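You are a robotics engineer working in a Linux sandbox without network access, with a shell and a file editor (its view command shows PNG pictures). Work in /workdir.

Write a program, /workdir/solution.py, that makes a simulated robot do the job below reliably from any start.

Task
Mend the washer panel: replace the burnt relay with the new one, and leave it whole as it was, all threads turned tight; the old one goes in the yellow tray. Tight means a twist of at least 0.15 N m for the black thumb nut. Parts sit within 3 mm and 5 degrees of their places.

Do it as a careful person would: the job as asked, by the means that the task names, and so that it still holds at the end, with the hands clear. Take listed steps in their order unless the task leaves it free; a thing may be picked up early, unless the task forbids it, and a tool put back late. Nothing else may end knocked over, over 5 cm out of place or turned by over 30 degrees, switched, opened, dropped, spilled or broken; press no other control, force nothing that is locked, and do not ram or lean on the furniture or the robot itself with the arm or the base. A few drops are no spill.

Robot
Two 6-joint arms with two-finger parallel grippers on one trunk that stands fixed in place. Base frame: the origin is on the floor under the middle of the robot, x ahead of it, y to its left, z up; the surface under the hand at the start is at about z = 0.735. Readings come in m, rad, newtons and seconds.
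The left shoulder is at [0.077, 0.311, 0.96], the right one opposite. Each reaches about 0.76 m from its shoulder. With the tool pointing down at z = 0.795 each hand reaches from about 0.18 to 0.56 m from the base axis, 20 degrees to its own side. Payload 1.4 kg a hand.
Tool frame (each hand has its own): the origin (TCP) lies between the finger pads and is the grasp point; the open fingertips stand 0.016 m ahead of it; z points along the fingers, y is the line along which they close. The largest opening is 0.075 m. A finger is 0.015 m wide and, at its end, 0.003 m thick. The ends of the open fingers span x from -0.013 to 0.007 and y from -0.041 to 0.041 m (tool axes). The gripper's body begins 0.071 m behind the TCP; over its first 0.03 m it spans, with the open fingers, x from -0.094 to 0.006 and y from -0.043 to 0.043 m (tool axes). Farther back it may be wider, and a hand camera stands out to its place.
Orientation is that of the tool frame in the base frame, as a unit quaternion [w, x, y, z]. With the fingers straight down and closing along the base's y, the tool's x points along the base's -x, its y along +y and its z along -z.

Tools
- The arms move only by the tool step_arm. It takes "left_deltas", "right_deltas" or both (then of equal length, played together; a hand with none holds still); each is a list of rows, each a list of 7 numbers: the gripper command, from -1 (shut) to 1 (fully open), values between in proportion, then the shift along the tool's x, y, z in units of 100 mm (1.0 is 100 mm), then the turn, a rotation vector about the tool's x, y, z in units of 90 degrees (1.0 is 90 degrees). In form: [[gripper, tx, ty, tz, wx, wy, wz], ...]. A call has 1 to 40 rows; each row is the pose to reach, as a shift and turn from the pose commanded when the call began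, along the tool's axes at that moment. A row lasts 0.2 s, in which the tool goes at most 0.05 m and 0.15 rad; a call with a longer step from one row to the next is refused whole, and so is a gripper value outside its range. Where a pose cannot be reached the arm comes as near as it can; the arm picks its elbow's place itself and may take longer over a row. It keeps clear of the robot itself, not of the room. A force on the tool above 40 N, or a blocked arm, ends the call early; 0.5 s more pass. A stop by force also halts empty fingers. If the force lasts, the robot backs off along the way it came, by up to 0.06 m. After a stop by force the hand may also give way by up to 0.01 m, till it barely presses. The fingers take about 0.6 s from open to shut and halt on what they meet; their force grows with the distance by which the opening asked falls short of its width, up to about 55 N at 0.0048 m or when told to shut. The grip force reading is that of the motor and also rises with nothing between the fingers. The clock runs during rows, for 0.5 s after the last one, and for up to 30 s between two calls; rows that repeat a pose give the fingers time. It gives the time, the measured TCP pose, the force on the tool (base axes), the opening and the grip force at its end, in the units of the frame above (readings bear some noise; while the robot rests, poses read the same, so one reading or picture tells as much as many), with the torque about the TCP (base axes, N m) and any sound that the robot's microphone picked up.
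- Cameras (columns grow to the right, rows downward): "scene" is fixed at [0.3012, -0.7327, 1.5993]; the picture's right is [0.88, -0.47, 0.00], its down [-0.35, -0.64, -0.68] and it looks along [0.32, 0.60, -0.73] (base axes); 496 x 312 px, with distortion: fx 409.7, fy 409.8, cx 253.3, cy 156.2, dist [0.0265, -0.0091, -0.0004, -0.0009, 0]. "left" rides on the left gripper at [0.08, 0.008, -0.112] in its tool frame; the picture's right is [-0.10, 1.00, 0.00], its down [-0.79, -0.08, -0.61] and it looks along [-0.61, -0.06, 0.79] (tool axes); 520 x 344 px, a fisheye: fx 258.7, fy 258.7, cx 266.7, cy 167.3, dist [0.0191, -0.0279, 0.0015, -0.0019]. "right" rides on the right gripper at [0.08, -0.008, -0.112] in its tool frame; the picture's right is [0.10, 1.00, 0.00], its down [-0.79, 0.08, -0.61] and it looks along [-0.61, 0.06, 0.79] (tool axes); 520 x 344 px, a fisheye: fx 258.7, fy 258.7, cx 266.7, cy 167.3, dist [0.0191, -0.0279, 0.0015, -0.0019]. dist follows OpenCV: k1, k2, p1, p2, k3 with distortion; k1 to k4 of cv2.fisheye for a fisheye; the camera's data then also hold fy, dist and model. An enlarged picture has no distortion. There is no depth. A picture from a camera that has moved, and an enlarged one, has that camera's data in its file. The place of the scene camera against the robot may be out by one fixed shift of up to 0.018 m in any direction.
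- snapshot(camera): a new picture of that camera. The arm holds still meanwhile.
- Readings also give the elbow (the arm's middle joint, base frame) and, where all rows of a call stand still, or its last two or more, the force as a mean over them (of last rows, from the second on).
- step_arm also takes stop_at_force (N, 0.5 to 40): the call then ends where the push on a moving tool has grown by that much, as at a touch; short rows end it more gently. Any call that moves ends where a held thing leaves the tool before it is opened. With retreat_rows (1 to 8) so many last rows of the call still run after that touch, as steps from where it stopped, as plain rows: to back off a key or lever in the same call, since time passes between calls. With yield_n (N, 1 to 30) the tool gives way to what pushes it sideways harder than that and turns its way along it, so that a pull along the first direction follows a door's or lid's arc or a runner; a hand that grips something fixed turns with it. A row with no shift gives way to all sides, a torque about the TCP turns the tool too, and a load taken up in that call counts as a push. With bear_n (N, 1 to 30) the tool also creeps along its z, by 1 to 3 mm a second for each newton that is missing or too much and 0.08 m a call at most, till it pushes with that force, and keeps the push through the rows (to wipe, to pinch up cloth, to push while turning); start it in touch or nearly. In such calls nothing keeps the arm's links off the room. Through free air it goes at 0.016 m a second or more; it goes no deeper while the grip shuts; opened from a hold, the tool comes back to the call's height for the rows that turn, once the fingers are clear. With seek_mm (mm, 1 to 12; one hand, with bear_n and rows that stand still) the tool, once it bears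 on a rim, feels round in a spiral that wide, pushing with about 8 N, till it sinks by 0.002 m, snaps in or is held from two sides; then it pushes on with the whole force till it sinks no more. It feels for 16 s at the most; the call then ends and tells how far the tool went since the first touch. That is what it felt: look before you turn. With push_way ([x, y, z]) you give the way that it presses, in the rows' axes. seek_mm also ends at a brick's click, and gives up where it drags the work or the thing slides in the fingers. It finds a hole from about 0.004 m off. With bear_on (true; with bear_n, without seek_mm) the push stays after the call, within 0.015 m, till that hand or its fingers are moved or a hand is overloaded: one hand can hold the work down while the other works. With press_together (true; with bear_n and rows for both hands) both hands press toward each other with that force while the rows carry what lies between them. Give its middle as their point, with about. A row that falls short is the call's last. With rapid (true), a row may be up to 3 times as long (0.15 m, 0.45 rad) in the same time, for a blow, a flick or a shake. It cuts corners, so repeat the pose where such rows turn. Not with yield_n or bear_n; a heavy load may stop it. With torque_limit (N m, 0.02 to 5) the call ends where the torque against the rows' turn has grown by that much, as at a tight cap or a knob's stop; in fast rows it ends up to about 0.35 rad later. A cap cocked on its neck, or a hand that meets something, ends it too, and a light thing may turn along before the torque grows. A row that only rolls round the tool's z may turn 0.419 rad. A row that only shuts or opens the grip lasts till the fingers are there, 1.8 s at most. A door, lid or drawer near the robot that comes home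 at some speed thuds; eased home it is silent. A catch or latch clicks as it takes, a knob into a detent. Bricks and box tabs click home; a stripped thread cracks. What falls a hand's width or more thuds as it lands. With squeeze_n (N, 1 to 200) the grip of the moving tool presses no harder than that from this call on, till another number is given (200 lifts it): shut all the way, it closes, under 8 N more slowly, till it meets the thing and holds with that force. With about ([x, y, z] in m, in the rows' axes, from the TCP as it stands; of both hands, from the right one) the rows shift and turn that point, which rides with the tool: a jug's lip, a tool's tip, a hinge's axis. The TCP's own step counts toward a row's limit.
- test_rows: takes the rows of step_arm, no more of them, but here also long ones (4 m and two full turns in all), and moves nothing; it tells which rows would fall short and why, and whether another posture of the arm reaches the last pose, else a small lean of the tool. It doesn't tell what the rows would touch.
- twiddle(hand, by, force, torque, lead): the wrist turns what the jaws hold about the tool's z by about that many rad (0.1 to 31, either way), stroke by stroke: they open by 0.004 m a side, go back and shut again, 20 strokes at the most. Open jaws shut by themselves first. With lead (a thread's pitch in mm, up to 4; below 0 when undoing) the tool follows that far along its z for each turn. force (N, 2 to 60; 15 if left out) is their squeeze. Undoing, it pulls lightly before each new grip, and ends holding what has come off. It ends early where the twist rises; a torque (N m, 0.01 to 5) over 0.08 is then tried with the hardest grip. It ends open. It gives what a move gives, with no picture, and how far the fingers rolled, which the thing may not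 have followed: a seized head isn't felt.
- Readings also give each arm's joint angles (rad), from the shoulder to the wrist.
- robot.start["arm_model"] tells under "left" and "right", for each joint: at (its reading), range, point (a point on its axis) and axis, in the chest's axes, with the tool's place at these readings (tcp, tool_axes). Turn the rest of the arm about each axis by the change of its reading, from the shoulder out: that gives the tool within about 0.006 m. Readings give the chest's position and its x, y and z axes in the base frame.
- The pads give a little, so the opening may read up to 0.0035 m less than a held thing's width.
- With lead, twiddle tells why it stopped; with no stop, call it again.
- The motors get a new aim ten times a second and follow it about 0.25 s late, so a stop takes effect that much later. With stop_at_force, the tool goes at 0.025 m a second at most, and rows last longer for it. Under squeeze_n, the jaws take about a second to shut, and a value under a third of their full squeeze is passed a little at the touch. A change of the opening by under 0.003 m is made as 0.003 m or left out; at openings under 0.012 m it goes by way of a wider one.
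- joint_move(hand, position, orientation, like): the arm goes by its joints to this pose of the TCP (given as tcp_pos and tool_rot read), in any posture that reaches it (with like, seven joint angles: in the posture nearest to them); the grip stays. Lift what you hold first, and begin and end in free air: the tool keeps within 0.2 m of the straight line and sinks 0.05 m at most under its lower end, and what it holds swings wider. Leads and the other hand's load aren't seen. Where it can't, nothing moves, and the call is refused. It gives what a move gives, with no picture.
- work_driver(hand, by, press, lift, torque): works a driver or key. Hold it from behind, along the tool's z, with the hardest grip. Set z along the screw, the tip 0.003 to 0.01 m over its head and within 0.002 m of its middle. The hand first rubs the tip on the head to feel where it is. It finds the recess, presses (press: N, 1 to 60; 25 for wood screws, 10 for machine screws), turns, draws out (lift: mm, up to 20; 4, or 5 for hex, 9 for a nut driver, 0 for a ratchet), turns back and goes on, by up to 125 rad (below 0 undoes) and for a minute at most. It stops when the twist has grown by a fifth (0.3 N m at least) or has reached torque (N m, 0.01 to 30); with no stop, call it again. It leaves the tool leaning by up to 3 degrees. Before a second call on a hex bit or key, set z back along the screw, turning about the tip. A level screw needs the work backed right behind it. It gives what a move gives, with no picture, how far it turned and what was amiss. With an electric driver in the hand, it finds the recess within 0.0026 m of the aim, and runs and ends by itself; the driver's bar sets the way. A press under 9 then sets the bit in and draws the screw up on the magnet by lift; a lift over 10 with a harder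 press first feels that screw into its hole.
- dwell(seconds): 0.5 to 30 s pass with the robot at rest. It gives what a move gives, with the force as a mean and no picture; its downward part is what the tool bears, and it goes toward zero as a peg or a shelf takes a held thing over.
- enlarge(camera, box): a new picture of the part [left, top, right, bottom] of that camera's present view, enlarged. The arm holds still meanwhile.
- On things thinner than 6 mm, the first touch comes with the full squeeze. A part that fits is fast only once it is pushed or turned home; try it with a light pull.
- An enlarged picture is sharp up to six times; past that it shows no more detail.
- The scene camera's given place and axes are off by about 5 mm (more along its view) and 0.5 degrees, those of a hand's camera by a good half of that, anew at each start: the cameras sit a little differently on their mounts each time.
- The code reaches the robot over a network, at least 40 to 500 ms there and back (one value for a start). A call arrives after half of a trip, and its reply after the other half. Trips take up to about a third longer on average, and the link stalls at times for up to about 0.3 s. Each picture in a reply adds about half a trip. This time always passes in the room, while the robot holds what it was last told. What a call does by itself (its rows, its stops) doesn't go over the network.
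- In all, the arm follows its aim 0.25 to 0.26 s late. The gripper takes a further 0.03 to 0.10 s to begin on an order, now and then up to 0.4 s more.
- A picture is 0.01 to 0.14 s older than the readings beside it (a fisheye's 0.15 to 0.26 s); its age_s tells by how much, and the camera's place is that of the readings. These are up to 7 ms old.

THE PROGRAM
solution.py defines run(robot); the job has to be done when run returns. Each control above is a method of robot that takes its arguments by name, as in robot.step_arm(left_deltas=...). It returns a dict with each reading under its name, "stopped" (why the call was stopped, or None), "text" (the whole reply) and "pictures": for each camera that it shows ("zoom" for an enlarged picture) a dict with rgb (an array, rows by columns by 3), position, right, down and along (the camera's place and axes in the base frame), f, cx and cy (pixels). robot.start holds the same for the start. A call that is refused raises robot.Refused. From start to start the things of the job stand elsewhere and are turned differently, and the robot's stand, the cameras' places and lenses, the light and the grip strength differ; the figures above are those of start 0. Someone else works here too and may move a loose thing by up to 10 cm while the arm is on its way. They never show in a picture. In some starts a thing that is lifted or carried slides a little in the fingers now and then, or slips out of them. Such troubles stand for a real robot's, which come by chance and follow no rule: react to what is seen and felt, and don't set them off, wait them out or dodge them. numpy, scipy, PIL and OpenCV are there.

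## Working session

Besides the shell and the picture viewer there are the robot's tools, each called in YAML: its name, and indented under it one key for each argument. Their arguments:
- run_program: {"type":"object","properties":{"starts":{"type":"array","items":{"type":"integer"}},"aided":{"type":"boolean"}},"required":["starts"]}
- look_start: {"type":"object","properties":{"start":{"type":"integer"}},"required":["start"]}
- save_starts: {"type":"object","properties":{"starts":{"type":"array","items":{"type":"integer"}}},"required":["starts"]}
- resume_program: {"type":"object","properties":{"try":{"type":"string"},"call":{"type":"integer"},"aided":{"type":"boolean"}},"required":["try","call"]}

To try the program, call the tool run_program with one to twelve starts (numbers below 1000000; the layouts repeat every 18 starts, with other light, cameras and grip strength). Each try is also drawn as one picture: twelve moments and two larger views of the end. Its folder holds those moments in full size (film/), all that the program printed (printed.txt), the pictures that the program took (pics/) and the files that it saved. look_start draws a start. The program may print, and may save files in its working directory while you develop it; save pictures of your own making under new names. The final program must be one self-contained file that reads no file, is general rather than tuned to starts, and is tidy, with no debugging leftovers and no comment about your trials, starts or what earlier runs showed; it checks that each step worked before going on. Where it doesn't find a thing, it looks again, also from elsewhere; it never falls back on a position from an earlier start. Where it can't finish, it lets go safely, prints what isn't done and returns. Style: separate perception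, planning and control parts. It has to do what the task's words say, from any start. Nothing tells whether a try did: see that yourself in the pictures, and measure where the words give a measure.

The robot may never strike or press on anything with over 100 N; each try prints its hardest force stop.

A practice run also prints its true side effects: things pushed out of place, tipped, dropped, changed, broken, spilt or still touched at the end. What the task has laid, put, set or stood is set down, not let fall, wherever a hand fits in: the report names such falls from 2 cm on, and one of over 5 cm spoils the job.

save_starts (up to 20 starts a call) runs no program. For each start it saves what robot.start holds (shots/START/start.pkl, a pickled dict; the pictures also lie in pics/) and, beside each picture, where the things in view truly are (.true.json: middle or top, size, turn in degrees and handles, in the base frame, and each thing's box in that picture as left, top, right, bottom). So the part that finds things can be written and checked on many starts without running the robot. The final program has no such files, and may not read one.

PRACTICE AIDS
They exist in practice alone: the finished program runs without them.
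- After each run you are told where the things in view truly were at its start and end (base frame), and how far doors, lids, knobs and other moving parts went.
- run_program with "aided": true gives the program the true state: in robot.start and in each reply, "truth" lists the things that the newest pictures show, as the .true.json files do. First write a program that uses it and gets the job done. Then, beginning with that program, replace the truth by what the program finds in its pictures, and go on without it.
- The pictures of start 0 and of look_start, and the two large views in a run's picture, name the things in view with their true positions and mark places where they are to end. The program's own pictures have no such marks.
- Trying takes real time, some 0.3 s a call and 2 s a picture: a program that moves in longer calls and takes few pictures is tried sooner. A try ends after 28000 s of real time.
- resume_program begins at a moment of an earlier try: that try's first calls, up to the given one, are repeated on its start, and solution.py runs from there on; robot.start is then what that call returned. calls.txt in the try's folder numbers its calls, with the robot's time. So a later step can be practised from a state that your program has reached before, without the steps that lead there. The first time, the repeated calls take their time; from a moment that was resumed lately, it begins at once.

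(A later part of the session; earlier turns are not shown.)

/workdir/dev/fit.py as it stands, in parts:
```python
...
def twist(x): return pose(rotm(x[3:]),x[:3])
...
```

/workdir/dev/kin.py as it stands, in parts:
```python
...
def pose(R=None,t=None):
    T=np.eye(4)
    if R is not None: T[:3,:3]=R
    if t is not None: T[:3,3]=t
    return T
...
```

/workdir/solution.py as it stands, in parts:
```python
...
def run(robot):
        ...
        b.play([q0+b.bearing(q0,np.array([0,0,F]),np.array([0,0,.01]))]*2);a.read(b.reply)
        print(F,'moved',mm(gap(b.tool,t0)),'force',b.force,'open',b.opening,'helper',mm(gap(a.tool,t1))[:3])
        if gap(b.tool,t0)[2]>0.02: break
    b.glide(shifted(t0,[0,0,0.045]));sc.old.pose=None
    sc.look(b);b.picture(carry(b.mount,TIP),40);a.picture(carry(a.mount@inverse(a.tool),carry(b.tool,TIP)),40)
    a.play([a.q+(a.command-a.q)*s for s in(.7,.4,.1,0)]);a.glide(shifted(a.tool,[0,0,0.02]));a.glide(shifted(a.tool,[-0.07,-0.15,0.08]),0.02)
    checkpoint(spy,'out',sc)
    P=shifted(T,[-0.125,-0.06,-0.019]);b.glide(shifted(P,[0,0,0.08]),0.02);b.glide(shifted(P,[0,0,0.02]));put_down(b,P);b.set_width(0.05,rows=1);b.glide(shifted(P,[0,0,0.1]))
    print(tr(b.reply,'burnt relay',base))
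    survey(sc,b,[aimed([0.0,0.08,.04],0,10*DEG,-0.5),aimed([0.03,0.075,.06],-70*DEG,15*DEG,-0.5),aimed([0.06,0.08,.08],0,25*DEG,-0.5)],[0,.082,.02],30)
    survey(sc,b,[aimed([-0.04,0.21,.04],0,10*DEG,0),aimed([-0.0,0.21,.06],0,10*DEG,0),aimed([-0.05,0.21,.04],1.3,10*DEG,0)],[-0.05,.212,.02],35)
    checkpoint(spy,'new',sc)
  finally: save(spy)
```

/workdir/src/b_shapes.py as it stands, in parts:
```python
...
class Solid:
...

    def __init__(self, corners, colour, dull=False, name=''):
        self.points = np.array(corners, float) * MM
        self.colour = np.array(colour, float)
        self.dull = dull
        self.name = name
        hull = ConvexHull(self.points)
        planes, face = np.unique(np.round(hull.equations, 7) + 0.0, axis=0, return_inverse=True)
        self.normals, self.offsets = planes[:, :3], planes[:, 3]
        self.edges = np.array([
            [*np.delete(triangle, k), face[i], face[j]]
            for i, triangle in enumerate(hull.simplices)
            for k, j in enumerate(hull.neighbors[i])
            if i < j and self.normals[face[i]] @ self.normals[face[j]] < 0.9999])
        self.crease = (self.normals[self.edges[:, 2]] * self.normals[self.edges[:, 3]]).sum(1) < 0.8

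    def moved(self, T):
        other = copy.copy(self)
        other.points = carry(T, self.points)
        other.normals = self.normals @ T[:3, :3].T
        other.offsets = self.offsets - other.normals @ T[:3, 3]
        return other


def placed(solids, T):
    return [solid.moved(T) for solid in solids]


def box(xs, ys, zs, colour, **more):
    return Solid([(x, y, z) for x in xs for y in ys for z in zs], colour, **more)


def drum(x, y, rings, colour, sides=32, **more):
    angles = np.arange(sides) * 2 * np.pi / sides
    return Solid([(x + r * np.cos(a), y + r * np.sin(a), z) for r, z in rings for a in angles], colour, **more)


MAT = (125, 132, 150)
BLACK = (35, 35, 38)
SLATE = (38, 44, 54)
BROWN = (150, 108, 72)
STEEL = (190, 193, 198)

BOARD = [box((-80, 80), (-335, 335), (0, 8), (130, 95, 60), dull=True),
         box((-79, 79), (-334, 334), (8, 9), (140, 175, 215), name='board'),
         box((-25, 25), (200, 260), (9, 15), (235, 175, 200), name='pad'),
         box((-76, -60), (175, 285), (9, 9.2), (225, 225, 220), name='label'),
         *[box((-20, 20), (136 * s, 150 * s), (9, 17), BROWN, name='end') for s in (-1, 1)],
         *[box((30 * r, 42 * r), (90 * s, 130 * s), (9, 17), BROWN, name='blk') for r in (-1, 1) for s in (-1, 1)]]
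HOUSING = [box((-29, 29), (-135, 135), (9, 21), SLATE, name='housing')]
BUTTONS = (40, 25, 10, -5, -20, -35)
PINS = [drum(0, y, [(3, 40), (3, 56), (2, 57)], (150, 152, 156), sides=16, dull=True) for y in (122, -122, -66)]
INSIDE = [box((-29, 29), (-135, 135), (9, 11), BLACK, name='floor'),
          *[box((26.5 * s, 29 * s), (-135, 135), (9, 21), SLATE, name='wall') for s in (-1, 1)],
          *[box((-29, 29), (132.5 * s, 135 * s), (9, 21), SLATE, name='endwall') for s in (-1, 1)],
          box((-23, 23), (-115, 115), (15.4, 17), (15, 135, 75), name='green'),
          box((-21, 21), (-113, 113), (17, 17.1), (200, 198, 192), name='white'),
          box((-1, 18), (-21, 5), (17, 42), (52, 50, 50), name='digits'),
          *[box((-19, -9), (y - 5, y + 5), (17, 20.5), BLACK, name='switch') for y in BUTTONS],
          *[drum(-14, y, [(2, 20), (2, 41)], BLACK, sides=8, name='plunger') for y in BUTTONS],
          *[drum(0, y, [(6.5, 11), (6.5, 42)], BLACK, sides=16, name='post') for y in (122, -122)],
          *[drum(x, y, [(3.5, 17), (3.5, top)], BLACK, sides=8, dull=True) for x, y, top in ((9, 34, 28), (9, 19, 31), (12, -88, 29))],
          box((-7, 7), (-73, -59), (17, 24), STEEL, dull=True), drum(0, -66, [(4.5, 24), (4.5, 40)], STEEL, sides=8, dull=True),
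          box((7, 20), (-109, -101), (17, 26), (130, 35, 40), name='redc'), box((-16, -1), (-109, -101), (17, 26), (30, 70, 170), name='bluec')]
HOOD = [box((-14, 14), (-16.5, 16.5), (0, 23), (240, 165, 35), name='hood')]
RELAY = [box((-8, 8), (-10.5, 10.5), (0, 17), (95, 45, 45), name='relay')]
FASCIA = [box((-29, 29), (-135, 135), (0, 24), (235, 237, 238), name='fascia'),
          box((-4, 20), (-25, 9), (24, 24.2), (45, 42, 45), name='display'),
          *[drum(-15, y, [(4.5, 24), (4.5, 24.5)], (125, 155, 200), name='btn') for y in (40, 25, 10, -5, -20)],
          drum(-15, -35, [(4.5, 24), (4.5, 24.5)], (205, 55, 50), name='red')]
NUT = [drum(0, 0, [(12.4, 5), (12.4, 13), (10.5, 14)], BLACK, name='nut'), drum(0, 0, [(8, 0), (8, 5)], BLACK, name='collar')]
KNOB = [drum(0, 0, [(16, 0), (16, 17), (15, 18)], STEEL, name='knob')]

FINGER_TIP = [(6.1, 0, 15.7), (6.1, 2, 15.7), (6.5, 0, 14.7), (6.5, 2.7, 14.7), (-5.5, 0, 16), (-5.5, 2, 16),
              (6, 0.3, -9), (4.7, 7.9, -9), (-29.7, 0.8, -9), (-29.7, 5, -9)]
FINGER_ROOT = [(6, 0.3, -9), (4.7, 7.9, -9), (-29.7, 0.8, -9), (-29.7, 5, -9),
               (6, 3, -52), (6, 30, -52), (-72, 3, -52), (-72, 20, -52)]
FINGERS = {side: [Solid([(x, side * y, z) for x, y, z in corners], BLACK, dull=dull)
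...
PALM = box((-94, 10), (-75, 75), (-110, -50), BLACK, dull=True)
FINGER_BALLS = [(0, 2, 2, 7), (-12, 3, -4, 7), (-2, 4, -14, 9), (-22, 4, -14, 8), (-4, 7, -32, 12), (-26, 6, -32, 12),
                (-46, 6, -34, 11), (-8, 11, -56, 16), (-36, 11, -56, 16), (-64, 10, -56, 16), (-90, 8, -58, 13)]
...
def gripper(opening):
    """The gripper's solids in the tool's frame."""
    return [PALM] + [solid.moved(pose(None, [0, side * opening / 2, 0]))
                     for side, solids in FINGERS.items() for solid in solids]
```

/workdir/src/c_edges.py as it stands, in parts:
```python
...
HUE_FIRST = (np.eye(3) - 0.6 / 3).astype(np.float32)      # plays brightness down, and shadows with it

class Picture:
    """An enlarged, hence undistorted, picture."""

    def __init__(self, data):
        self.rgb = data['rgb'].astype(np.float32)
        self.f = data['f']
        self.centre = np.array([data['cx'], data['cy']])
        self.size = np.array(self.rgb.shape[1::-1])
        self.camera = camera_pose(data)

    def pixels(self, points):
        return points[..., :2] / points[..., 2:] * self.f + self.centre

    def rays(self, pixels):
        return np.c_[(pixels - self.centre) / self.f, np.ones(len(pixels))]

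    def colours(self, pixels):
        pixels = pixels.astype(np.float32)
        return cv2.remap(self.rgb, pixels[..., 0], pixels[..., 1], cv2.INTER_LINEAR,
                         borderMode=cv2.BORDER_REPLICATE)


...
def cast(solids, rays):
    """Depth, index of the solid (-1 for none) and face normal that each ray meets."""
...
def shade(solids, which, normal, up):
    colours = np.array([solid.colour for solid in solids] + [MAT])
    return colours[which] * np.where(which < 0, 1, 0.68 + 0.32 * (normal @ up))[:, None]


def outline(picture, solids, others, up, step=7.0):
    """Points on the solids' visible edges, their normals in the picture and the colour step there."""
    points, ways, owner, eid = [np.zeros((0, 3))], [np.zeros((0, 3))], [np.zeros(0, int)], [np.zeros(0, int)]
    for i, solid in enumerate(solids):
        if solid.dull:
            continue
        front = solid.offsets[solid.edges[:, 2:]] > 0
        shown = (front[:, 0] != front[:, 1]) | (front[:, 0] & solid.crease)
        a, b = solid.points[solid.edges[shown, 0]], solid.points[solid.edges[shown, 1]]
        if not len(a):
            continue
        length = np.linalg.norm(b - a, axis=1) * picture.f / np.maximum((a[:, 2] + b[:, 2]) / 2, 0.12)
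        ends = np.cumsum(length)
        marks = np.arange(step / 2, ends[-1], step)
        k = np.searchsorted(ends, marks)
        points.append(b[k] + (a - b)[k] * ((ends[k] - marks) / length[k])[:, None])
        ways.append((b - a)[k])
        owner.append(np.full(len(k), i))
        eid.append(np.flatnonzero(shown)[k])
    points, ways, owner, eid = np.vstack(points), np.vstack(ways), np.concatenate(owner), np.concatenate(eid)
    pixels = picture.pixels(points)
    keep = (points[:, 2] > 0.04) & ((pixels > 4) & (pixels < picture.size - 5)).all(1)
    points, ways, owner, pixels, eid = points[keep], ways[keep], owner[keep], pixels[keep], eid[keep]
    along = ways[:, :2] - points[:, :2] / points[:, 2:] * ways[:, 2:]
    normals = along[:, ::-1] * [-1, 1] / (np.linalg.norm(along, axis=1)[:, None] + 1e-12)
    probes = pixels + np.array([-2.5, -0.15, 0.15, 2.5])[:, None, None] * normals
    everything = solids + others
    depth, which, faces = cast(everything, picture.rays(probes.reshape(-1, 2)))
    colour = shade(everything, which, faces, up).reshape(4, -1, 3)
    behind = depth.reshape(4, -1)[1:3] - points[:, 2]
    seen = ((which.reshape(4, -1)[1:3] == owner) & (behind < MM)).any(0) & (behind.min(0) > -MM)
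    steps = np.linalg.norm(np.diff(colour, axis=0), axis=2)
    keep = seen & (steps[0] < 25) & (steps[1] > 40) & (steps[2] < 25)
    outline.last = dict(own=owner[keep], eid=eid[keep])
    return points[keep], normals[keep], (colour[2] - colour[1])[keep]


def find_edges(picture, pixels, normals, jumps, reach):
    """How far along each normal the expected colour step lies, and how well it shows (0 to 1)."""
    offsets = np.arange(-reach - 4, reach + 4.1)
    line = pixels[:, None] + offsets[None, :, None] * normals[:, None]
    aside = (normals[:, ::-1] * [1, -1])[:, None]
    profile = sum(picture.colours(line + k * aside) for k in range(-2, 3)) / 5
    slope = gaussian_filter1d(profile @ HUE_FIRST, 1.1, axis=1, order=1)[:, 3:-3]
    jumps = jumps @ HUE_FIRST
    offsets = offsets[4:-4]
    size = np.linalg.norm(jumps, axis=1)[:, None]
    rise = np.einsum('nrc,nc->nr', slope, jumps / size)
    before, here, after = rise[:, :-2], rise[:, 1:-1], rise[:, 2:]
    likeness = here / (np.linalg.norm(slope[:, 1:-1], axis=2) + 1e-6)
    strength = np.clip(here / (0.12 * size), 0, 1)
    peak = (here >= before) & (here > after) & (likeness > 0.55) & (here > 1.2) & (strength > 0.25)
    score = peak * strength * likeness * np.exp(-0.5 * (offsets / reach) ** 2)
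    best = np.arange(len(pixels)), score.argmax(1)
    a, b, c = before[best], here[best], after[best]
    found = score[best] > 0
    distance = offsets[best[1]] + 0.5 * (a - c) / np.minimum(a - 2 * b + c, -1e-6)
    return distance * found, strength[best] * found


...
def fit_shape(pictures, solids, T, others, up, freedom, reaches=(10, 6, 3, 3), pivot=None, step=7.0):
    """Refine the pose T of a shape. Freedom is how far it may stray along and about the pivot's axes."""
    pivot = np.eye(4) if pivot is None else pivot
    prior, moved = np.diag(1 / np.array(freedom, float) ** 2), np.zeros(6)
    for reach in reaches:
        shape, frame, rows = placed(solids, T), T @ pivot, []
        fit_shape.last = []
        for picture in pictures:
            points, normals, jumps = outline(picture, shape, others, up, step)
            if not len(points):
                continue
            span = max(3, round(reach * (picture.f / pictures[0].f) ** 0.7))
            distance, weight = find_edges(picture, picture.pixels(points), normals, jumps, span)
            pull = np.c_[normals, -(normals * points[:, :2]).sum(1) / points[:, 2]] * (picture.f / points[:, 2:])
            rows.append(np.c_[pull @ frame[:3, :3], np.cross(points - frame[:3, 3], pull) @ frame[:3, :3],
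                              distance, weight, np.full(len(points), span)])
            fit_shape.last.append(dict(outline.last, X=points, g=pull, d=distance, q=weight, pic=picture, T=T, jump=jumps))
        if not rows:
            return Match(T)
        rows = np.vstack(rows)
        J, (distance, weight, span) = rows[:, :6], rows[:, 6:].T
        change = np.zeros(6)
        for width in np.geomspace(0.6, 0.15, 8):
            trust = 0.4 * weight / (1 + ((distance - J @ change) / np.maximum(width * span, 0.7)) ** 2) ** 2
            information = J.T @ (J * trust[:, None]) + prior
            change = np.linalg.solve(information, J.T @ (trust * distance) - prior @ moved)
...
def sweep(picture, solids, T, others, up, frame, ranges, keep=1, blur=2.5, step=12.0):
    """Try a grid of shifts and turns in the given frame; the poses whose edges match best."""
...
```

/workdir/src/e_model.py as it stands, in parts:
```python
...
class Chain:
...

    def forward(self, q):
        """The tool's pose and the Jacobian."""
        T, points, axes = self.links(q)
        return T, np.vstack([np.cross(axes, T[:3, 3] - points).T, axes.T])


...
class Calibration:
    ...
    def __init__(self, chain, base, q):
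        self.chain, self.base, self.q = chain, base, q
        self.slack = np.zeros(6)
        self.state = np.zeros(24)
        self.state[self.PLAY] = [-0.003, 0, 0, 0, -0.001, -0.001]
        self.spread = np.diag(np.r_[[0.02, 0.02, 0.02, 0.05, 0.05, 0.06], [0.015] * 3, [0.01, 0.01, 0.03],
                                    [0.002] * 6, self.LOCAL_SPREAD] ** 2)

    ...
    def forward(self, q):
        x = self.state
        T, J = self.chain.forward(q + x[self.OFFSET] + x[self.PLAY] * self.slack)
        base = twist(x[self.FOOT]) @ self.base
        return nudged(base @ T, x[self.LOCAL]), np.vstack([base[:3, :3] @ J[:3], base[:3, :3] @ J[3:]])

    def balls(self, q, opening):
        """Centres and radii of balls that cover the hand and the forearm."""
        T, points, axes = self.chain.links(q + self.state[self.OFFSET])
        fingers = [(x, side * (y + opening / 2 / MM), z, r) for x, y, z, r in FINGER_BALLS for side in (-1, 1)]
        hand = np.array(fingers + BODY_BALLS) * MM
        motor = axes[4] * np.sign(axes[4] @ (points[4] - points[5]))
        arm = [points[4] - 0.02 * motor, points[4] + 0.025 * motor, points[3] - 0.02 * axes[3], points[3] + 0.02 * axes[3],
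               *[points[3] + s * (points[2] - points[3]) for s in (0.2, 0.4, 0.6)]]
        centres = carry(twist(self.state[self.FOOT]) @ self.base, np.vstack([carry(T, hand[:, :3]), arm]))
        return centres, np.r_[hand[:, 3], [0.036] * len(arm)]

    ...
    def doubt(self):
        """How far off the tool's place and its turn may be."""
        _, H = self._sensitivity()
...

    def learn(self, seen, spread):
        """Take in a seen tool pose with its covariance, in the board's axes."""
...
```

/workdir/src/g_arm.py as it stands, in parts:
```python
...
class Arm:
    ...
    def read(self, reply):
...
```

View /tmp/m.png

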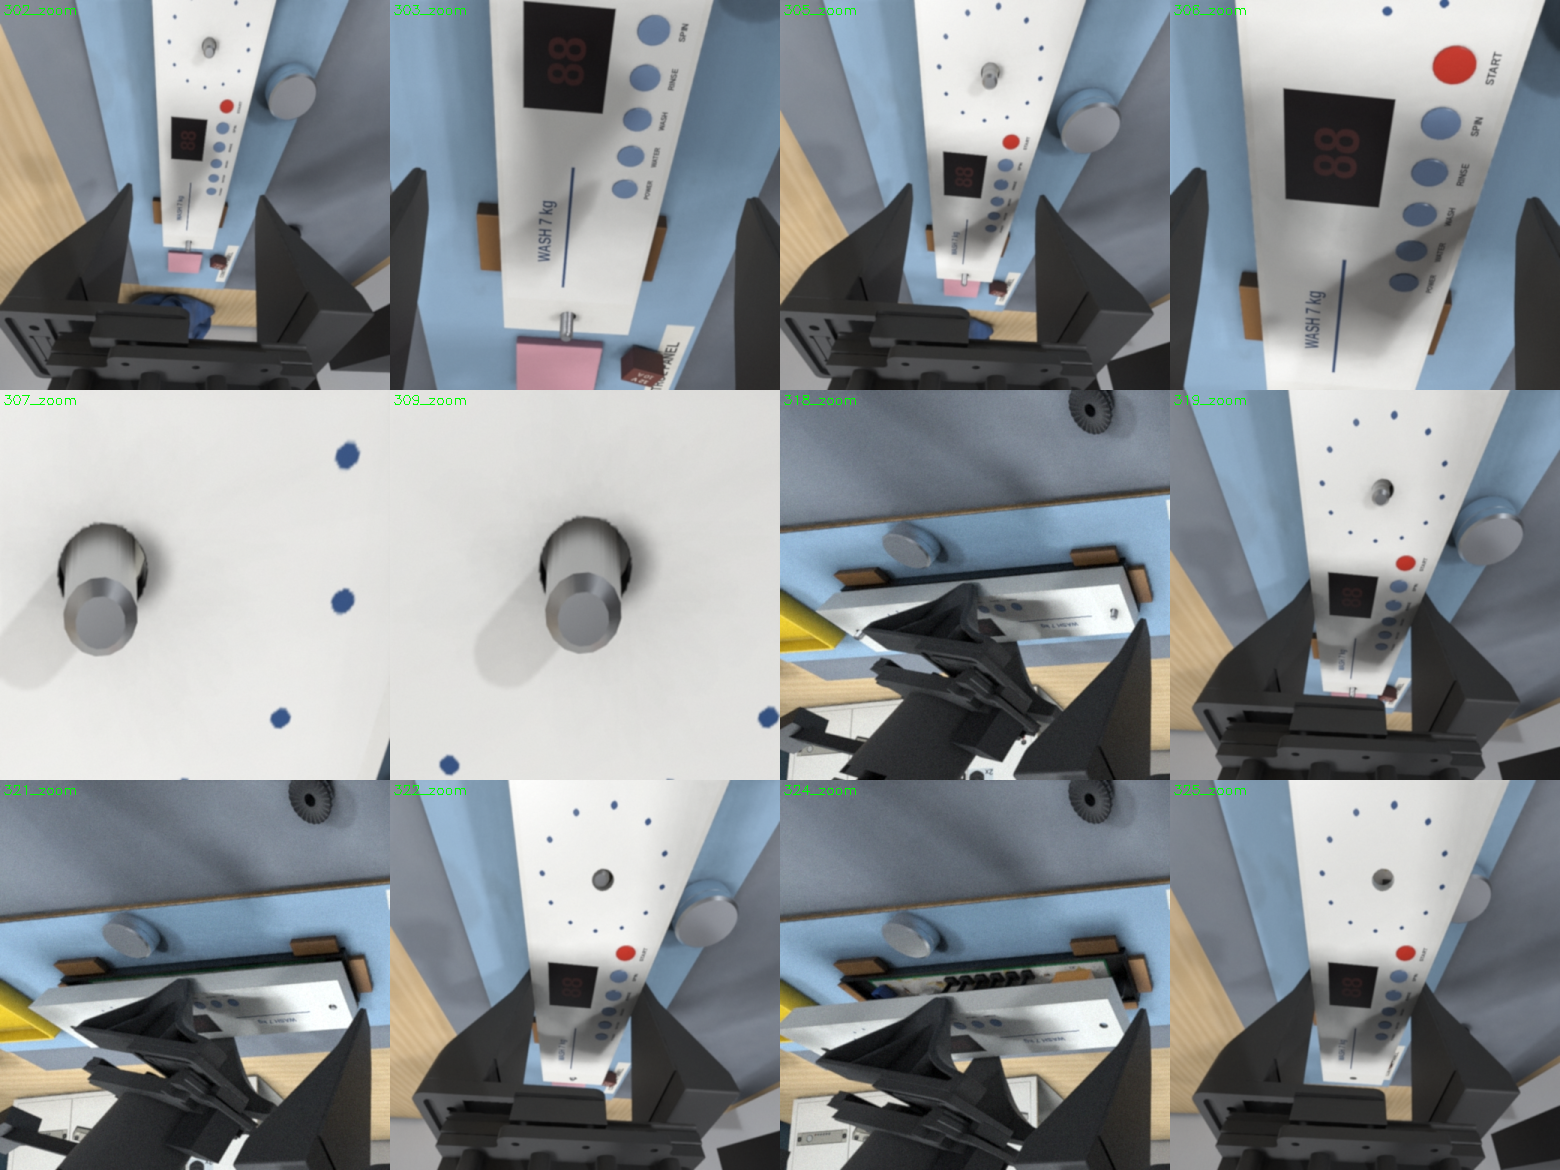

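```bash
cd /workdir; mkdir -p dev/old_src; cp src/*.py dev/old_src/
cat > src/a_head.py <<'E'
"""Mend the washer panel: take it apart, swap the relay and put it together again.

Places are in the kit board's frame: the origin lies on the bench under the middle of the
panel, x points away from the robot, y to its left and z up. The hand cameras give each
hand's true pose in that frame by matching the edges of a shape model of the kit.
"""
import copy
import itertools

import cv2
import numpy as np
from scipy.ndimage import gaussian_filter1d, maximum_filter
from scipy.spatial import ConvexHull
from scipy.spatial.transform import Rotation

MM = 0.001
DEG = np.pi / 180
UP = np.array([0.0, 0.0, 1.0])


class Trouble(Exception):
    """A step did not work."""


class Slipped(Trouble):
    """A held thing has left the fingers."""


E
sed -n '/^# =====/,$p' dev/old_src/a_head.py >> src/a_head.py
python3 - <<'E'
s=open('/workdir/src/a_head.py').read()
s=s.replace('''def yaw_of(T):''','''def swivelled(T, centre, angle):
    """T turned about the upright line through a point."""
    return upright(centre, angle) @ pose(None, -np.array(centre)) @ T


def level(angle):
    return np.array([np.cos(angle), np.sin(angle), 0.0])


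def yaw_of(T):''')
open('/workdir/src/a_head.py','w').write(s)
s=open('/workdir/dev/old_src/b_shapes.py').read()
head=s[:s.index('MAT = ')].replace(", name=''","").replace("        self.name = name\n","")
head=head.replace('''        other.offsets = self.offsets - other.normals @ T[:3, 3]
        return other
''','''        other.offsets = self.offsets - other.normals @ T[:3, 3]
        return other

    def distance(self, points):
        """A lower bound of each point's distance; below zero inside."""
        return (points @ self.normals.T + self.offsets).max(-1)

    def frame(self):
        """Points along the edges."""
        a, b = self.points[self.edges[:, 0]], self.points[self.edges[:, 1]]
        return np.vstack([a + (b - a) * s for s in np.linspace(0, 1, 9)])
''')
body='''MAT = (125, 132, 150)
BLACK = (35, 35, 38)
BROWN = (150, 108, 72)
STEEL = (190, 193, 198)
BUTTONS = (40, 25, 10, -5, -20, -35)
STUD_Y, SHAFT_Y, SOCKET_Y = 122, -66, 82

BOARD = [box((-80, 80), (-335, 335), (0, 8), (130, 95, 60), dull=True),
         box((-79, 79), (-334, 334), (8, 9), (140, 175, 215)),
         box((-25, 25), (200, 260), (9, 15), (235, 175, 200)),
         box((-76, -60), (175, 285), (9, 9.2), (225, 225, 220)),
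         *[box((-20, 20), (136 * s, 150 * s), (9, 17), BROWN) for s in (-1, 1)],
         *[box((30 * r, 42 * r), (90 * s, 130 * s), (9, 17), BROWN) for r in (-1, 1) for s in (-1, 1)]]
HOUSING = [box((-28.8, 28.8), (-135, 135), (9, 11), BLACK),
           *[box((26.3 * s, 28.8 * s), (-135, 135), (9, 21), BLACK) for s in (-1, 1)],
           *[box((-28.8, 28.8), (132.5 * s, 135 * s), (9, 21), BLACK) for s in (-1, 1)],
           box((-22.6, 22.6), (-115.1, 115.1), (15.4, 17), (15, 135, 75)),
           box((-20.55, 20.55), (-113, 113), (17, 17.1), (200, 198, 192)),
           box((-10.9, 10.9), (SOCKET_Y - 13.4, SOCKET_Y + 13.4), (17, 24.4), (190, 182, 132)),
           box((-2, 17.8), (-21.5, 5.4), (17, 38.7), (52, 50, 50)),
           *[box((-19.5, -10.5), (y - 4.5, y + 4.5), (17, 21.9), BLACK) for y in BUTTONS],
           *[drum(-15, y, [(2.05, 20), (2.05, 39.5)], BLACK, sides=8) for y in BUTTONS],
           *[drum(0, y, [(6.3, 11), (6.3, 40)], BLACK, sides=16) for y in (STUD_Y, -STUD_Y)],
           *[drum(0, y, [(3, 40), (3, 56), (2, 57)], (140, 142, 146), sides=16) for y in (STUD_Y, -STUD_Y, SHAFT_Y)],
           *[drum(x, y, [(3.5, 17), (3.5, top)], BLACK, sides=8, dull=True)
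             for x, y, top in ((9, 34, 28), (9, 19, 31), (12, -88, 29))],
           box((-7, 7), (SHAFT_Y - 7, SHAFT_Y + 7), (17, 24), STEEL, dull=True),
           drum(0, SHAFT_Y, [(4.5, 24), (4.5, 40)], STEEL, sides=8, dull=True),
           box((7, 20), (-109, -101), (17, 26), (130, 35, 40), dull=True),
           box((-16, -1), (-109, -101), (17, 26), (30, 70, 170), dull=True)]
FASCIA = [box((-29, 29), (-135, 135), (0, 24), (235, 237, 238)),
          box((-4, 20), (-25, 9), (24, 24.2), (45, 42, 45)),
          *[drum(-15, y, [(4.5, 24), (4.5, 24.5)], (125, 155, 200)) for y in BUTTONS[:-1]],
          drum(-15, BUTTONS[-1], [(4.5, 24), (4.5, 24.5)], (205, 55, 50))]
HOOD = [box((-13.9, 13.9), (-16.45, 16.45), (0, 23), (240, 165, 35))]
NEW_RELAY = [box((-8, 8), (-10.5, 10.5), (0, 17), (100, 52, 50))]
OLD_RELAY = [box((-8, 8), (-10.5, 10.5), (0, 17), (48, 38, 40))]
NUT = [drum(0, 0, [(12.4, 5), (12.4, 13), (10.5, 14)], BLACK), drum(0, 0, [(8, 0), (8, 5)], BLACK)]
KNOB = [drum(0, 0, [(16, 0), (16, 17), (15, 18)], STEEL)]
TRAY = [box((-40, 40), (-50, 50), (0, 22), (225, 190, 40))]

'''
tail=s[s.index('FINGER_TIP ='):]
tail=tail.replace('''FINGER_BALLS =''','''WRIST = box((-76, 0), (-36, 36), (-260, -110), BLACK, dull=True)
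FINGER_BALLS =''',1).replace("return [PALM] + [solid.moved(pose(None, [0, side * opening / 2, 0]))\n                     for","return [PALM, WRIST] + [solid.moved(pose(None, [0, side * opening / 2, 0]))\n                            for")
open('/workdir/src/b_shapes.py','w').write(head+body+tail)
s=open('/workdir/src/c_edges.py').read()
open('/workdir/dev/old_src/c_edges.py','w').write(s)
s=s.replace("points, ways, owner, eid = [np.zeros((0, 3))], [np.zeros((0, 3))], [np.zeros(0, int)], [np.zeros(0, int)]","points, ways, owner = [np.zeros((0, 3))], [np.zeros((0, 3))], [np.zeros(0, int)]")
s=s.replace("        eid.append(np.flatnonzero(shown)[k])\n","").replace("points, ways, owner, eid = np.vstack(points), np.vstack(ways), np.concatenate(owner), np.concatenate(eid)","points, ways, owner = np.vstack(points), np.vstack(ways), np.concatenate(owner)")
s=s.replace("points, ways, owner, pixels, eid = points[keep], ways[keep], owner[keep], pixels[keep], eid[keep]","points, ways, owner, pixels = points[keep], ways[keep], owner[keep], pixels[keep]")
s=s.replace("    outline.last = dict(own=owner[keep], eid=eid[keep])\n","").replace("        fit_shape.last = []\n","").replace("            fit_shape.last.append(dict(outline.last, X=points, g=pull, d=distance, q=weight, pic=picture, T=T, jump=jumps))\n","")
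s=s.replace("    distance = offsets[best[1]] + 0.5 * (a - c) / np.minimum(a - 2 * b + c, -1e-6)\n","    distance = offsets[best[1]] + 0.5 * (a - c) / np.minimum(a - 2 * b + c, -1e-6) + BLOOM * np.sign(jumps.sum(1))\n")
s=s.replace("\n\nclass Picture:","\nBLOOM = 0.3                                               # px by which light spreads into dark\n\n\nclass Picture:",1).replace("with it\n\nBLOOM","with it\nBLOOM")
s+='''def likeness(rgb, colour):
    """How well colours agree, from 0 to 1."""
    difference = (np.log(rgb + 25.0) - np.log(np.array(colour) + 25.0)) @ HUE_FIRST
    return np.exp(-0.5 * (difference ** 2).sum(-1) / 0.2 ** 2)


def white_balance(picture, solids, up):
    """The gains that turn the picture's colours into the model's, judged on the board and the mat."""
    pixels = np.array(list(itertools.product(*[np.linspace(5, size - 6, 36) for size in picture.size])))
    _, which, normal = cast(solids, picture.rays(pixels))
    model, seen = shade(solids, which, normal, up), picture.colours(pixels[None])[0]
    usable = (model.min(1) > 100) & (seen.max(1) < 250) & (seen[:, 2] > 0.95 * seen[:, 0]) & (seen.min(1) > 40)
    return np.median(model[usable] / seen[usable], axis=0) if usable.sum() > 30 else np.ones(3)


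def blobs(score, footprint, yaws, keep):
    """Cells and yaws at which a footprint (corners, in cells) covers a high score and is ringed by a low one."""
    radius = int(np.linalg.norm(footprint, axis=1).max()) + 6
    best, turn = np.full(score.shape, -1.0, np.float32), np.zeros(score.shape)
    for yaw in yaws:
        inner = np.zeros((2 * radius + 1,) * 2, np.uint8)
        corners = (footprint @ rotation(UP * yaw)[:2, :2].T)[:, ::-1] + radius
        cv2.fillConvexPoly(inner, cv2.convexHull(np.rint(corners * 16).astype(np.int32)), 1, shift=4)
        ring = cv2.dilate(inner, np.ones((11, 11), np.uint8)) - cv2.dilate(inner, np.ones((3, 3), np.uint8))
        here = cv2.filter2D(score, -1, (inner / inner.sum() - ring / ring.sum()).astype(np.float32),
                            borderType=cv2.BORDER_CONSTANT)
        turn[here > best] = yaw
        best = np.maximum(best, here)
    peaks = np.argwhere((best == maximum_filter(best, 11)) & (best > 0.06))
    return [(cell, turn[tuple(cell)]) for cell in sorted(peaks, key=lambda cell: -best[tuple(cell)])[:keep]]


def lettering_upright(picture, T, height):
    """Whether the relay's bold line of print lies toward its own x."""
    x, y = np.meshgrid(np.arange(-7, 7.1, 0.2) * MM, np.arange(-9, 9.1, 0.2) * MM, indexing='ij')
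    green = picture.colours(picture.pixels(carry(T, np.stack([x, y, np.full_like(x, height)], -1))))[..., 1] ** 2
    ink = np.maximum(green - 1.3 * cv2.morphologyEx(green, cv2.MORPH_OPEN, np.ones((15, 15))), 0)
    return (ink * np.sign(x)).sum() > 0


'''
open('/workdir/src/c_edges.py','w').write(s)
E
cat > src/d_scene.py <<'E'
# ======================================================================================
# Perception: what is where
# ======================================================================================

class Part:
    """A loose thing. Its pose is in the board's frame, or in the tool's while a hand holds it.

    The fingertips take it at the height hold; it looks the same after a turn by period;
    home is its seat in the housing, where it stays while it is fitted.
    """

    def __init__(self, name, solids, period, hold=0.0, squeeze=0.0, home=None, fitted=True):
        self.name, self.solids, self.period, self.hold, self.squeeze = name, solids, period, hold * MM, squeeze
        self.home = None if home is None else upright(np.array(home) * MM)
        self.fitted = fitted and home is not None
        self.pose = self.home if self.fitted else None
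        self.hand = None
        self.size = np.ptp(np.vstack([solid.points for solid in solids]), axis=0)

    def where(self):
        return self.hand.tool @ self.pose if self.hand else self.pose

    def put(self, T):
        self.pose = inverse(self.hand.tool) @ T if self.hand else T

    def yaws(self, step):
        return np.arange(0, self.period or step, step)


class View:
    """Pictures from one pose of a hand camera."""

    def __init__(self, arm, pictures):
        self.arm, self.pictures = arm, pictures

    @property
    def board(self):
        """The board's frame in the camera's."""
        return self.arm.mount @ inverse(self.arm.tool)

    @property
    def up(self):
        return self.board[:3, 2]


class Scene:
    def __init__(self, arms):
        self.arms = arms
        self.housing = Part('housing', HOUSING, 2 * np.pi, home=(0, 0, 0))
        self.fascia = Part('fascia', FASCIA, 2 * np.pi, 8, 35, (0, 0, 21))
        self.knob = Part('knob', KNOB, 0, 7, 50, (0, SHAFT_Y, 45))
        self.left_nut = Part('left nut', NUT, 0, 7, 30, (0, STUD_Y, 45))
        self.right_nut = Part('right nut', NUT, 0, 7, 30, (0, -STUD_Y, 45))
        self.hood = Part('hood', HOOD, np.pi, 11, 18, (0, SOCKET_Y, 17))
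        self.old_relay = Part('burnt relay', OLD_RELAY, np.pi, 10, 50, (0, SOCKET_Y, 19))
        self.new_relay = Part('new relay', NEW_RELAY, np.pi, 10, 50, (0, SOCKET_Y, 19), fitted=False)
        self.tray = Part('tray', TRAY, np.pi)
        self.parts = [self.housing, self.fascia, self.knob, self.left_nut, self.right_nut, self.hood,
                      self.old_relay, self.new_relay, self.tray]

    def seat(self, part):
        return self.housing.pose @ part.home

    def solids(self, without=()):
        """The solids of the parts whose poses are known."""
        return [solid for part in self.parts if part not in without and part.pose is not None
                for solid in placed(part.solids, part.where())]

    def backdrop(self, view, without=(), board=BOARD):
        """The hands, the board and all parts but some, in the camera's frame."""
        hands = [solid for arm in self.arms for solid in placed(gripper(arm.opening), arm.tool)]
        return placed(hands + board + self.solids(without), view.board)

    def floor(self, place):
        """The height of what a loose thing stands on at a place."""
        solids = BOARD + (placed(FASCIA[:1], self.fascia.pose) if self.fascia.fitted else [])
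        tops = [solid.points[:, 2].max() for solid in solids]
        return max([0.0] + [top for solid, top in zip(solids, tops) if solid.distance(np.r_[place[:2], top]) < 1e-6])

    # ---- where the hand is

    def look(self, arm, aim, halves):
        """Take pictures about a place and learn from them where the hand is."""
        aim = carry(arm.mount @ inverse(arm.tool), aim)
        view = View(arm, [arm.picture(aim, half) for half in halves])
        view.placed = self.place_hand(view)
        return view

    def landmarks(self, view):
        steady = [self.housing] + [self.fascia] * self.fascia.fitted
        return (BOARD + [solid for part in steady for solid in placed(part.solids, part.pose)],
                self.backdrop(view, steady, []))

    def place_hand(self, view):
        marks, others = self.landmarks(view)
        board, tool, pictures = view.board, view.arm.tool, view.pictures
        place, turn = view.arm.calibration.doubt()
        best = fit_shape(pictures, marks, board, others, view.up, [3 * place] * 3 + [3 * turn] * 3, (10, 6, 4, 3), tool)
        if best.share < 0.7:
            tilt, roll = np.arange(-9, 9.1, 0.75) * DEG, np.arange(-8, 8.1, 2) * DEG
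            guesses = sweep(pictures[0], marks, board, others, view.up, pose(None, [0, 0.03, -0.06]),
                            [0, 0, 0, tilt, tilt, roll], keep=4)
            other = self.best_of(view, guesses, marks, others)
            if other.share > max(0.6, best.share + 0.1) and other.count > 150:
                best = other
                view.arm.calibration.loosen()
        return self.adopt(view, best)

    @staticmethod
    def best_of(view, guesses, marks, others):
        """The best match of the landmarks from rough guesses."""
        tool, matches = view.arm.tool, []
        for guess in guesses:
            rough = fit_shape(view.pictures[:1], marks, guess, others, view.up, [0.02] * 3 + [0.1] * 3,
                              (16, 12, 8, 6), tool, 10)
            matches.append(fit_shape(view.pictures, marks, rough.pose, others, view.up, [0.01] * 3 + [0.05] * 3,
                                     (7, 4, 3), tool))
        return max(matches, key=lambda match: match.share * np.sqrt(match.count))

    @staticmethod
    def adopt(view, match):
        if match.share < 0.55 or match.count < 100:
            return False
        seen = inverse(match.pose) @ view.arm.mount
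        axes = np.kron(np.eye(2), seen[:3, :3])
        view.arm.calibration.learn(seen, axes @ match.spread @ axes.T)
        return True

    def find_board(self, arm, aim):
        """Find the panel with nothing but a rough idea of where the board lies."""
        view = View(arm, [arm.picture(carry(arm.mount @ inverse(arm.tool), aim), 165)])
        spots = self.candidates(self.fascia, view, np.zeros(3), 0.3, np.arange(-12, 12.1, 3) * DEG, 3, 0.021, self.parts)
        for spot in spots:
            trial, before = spot @ inverse(self.fascia.pose), arm.calibration.base
            arm.calibration.base = inverse(trial) @ before
            marks, others = self.landmarks(view)
            guesses = [view.board @ pose(None, [0, y * MM, 0]) for y in (0, -10, 10, -20, 20, -35, 35)]
            match = self.best_of(view, guesses, marks, others)
            if match.share > 0.65 and match.count > 200:
                return self.adopt(view, match)
            arm.calibration.base = before
        return False

    @staticmethod
    def mount_camera(arm):
        """Find the fingers in the picture, to know just where the camera sits on the hand."""
        picture = arm.picture(arm.mount[:3, 3], 85)
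        solids, shifts = gripper(arm.opening), np.arange(-9, 9.1, 1) * MM
        guess = sweep(picture, solids, arm.mount, [], UP, pose(), [shifts, shifts, shifts[::2], 0, 0, 0], step=5)[0]
        match = fit_shape([picture], solids, guess, [], UP, [0.005] * 3 + [0.002, 0.0005, 0.004], step=3)
        if match.share > 0.6:
            arm.mount = match.pose
        return match.share > 0.6

    # ---- where a part is

    def measure(self, part, view, T, freedom, reaches=(10, 6, 4, 3)):
        """Match a part near the pose T; the result is in the board's frame."""
        board = view.board
        match = fit_shape(view.pictures[::-1], part.solids, board @ T, self.backdrop(view, [part]), view.up,
                          freedom, reaches, step=4.0)
        match.pose = inverse(board) @ match.pose
        return match

    def refit(self, part, view, freedom):
        """Correct the pose of a part that is about where it was."""
        match = self.measure(part, view, part.where(), freedom)
        if match.share > 0.5 and match.count > 15:
            part.put(match.pose)
            return True
        return False

    def refit_panel(self, view):
        """The housing has some play in its nest, and the fascia on its pins."""
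        before = self.housing.pose
        for part in [self.housing] + [self.fascia] * self.fascia.fitted:
            self.refit(part, view, [0.5 * MM, 0.5 * MM, 1e-5, 1e-5, 1e-5, 0.004])
        for part in self.parts:
            if part.fitted and part not in (self.housing, self.fascia):
                part.pose = self.housing.pose @ inverse(before) @ part.pose

    def candidates(self, part, view, centre, radius, yaws, keep, floor, without):
        """Poses at which a patch of the part's colour and outline shows."""
        picture, board, others = view.pictures[0], view.board, self.backdrop(view, without)
        cell = max(1.2 * MM, part.size[1] / 100)
        marks = np.arange(-radius, radius, cell)
        grid = np.stack(np.meshgrid(centre[0] + marks, centre[1] + marks, [floor + part.size[2]], indexing='ij'), -1)[:, :, 0]
        points = carry(board, grid)
        pixels = picture.pixels(points)
        shown = ((pixels > 0) & (pixels < picture.size - 1)).all(2) & (points[..., 2] > 0.03)
        colour = part.solids[0].colour
        _, which, normal = cast(others, picture.rays(pixels.reshape(-1, 2)))
        expected = likeness(shade(others, which, normal, view.up), colour).reshape(shown.shape)
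        score = likeness(picture.colours(pixels) * white_balance(picture, others, view.up), colour)
        score = (score * shown * (expected < 0.6)).astype(np.float32)
        return [upright(grid[tuple(at)] - UP * part.size[2], yaw)
                for at, yaw in blobs(score, part.solids[0].points[:, :2] / cell, yaws, keep)]

    def spot(self, part, view, centre, radius):
        """Find a loose part that stands within a radius of a place."""
        floor, eye = self.floor(centre), inverse(view.board)[:3, 3]
        best, mark = None, 0.0
        for T in self.candidates(part, view, centre, radius + part.size[1], part.yaws(7.5 * DEG), 4, floor, [part]):
            sight = T[:3, 3] + UP * part.size[2] - eye
            near = {self.floor(T[:3, 3] + 0.008 * level(k * np.pi / 2)) for k in range(4)}
            for height in near:
                guess = shifted(T, sight * (height - floor) / sight[2])
                match = self.measure(part, View(view.arm, view.pictures[:1]), guess,
                                     [0.004, 0.004, 0.0005, 0.002, 0.002, 0.15 if part.period else 1e-5], (8, 6, 4, 3))
                if match.count > 12 and match.share > 0.55:
                    worth = match.share * np.sqrt(self.colour_fits(part, view, match.pose))
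                    if worth > mark:
                        best, mark = match.pose, worth
        if mark < 0.3:
            return False
        part.pose = self.same_way_round(part, view, best)
        return True

    def colour_fits(self, part, view, T):
        picture, top = view.pictures[0], part.solids[0].points * [0.8, 0.8, 0] + UP * part.size[2]
        pixels = picture.pixels(carry(view.board @ T, np.vstack([top, top * [0.85, 0.85, 1]])))
        gains = white_balance(picture, self.backdrop(view), view.up)
        return np.median(likeness(picture.colours(pixels[None])[0] * gains, part.solids[0].colour))

    def same_way_round(self, part, view, T):
        """Of a part's two look-alike poses, the one that its print or its last pose tells."""
        if part is self.new_relay:
            flip = not lettering_upright(view.pictures[-1], view.board @ T, part.size[2])
        else:
            flip = part.period == np.pi and part.pose is not None and abs(yaw_of(inverse(part.pose) @ T)) > np.pi / 2
        return upright(T[:3, 3], yaw_of(T) + np.pi * flip)


E
python3 - <<'E'
s=open('/workdir/src/e_model.py').read()
s=s.replace("[0.015] * 3, [0.01, 0.01, 0.03],","[0.03, 0.03, 0.015], [0.01, 0.01, 0.05],")
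s=s.replace('''    def forward(self, q):
        x = self.state''','''    def loosen(self):
        """Allow that the board has been shifted."""
        self.spread[self.FOOT, self.FOOT] += np.diag([0.005, 0.005, 0, 0, 0, 0.01]) ** 2

    def forward(self, q):
        x = self.state''')
s=s.replace('''    def balls(self, q, opening):''','''    def foot(self):
        """The robot's base frame in the board's."""
        return twist(self.state[self.FOOT]) @ self.base

    def balls(self, q, opening):''').replace("        base = twist(x[self.FOOT]) @ self.base\n","        base = self.foot()\n").replace("carry(twist(self.state[self.FOOT]) @ self.base, np.vstack","carry(self.foot(), np.vstack")
open('/workdir/src/e_model.py','w').write(s)
E
sed -n 1,25p src/c_edges.py
```

```text
# ======================================================================================
# Perception: matching shapes to pictures (all in the camera's frame)
# ======================================================================================

HUE_FIRST = (np.eye(3) - 0.6 / 3).astype(np.float32)      # plays brightness down, and shadows with it
BLOOM = 0.3                                               # px by which light spreads into dark


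class Picture:
    """An enlarged, hence undistorted, picture."""

    def __init__(self, data):
        self.rgb = data['rgb'].astype(np.float32)
        self.f = data['f']
        self.centre = np.array([data['cx'], data['cy']])
        self.size = np.array(self.rgb.shape[1::-1])
        self.camera = camera_pose(data)

    def pixels(self, points):
        return points[..., :2] / points[..., 2:] * self.f + self.centre

    def rays(self, pixels):
        return np.c_[(pixels - self.centre) / self.f, np.ones(len(pixels))]

    def colours(self, pixels):
```

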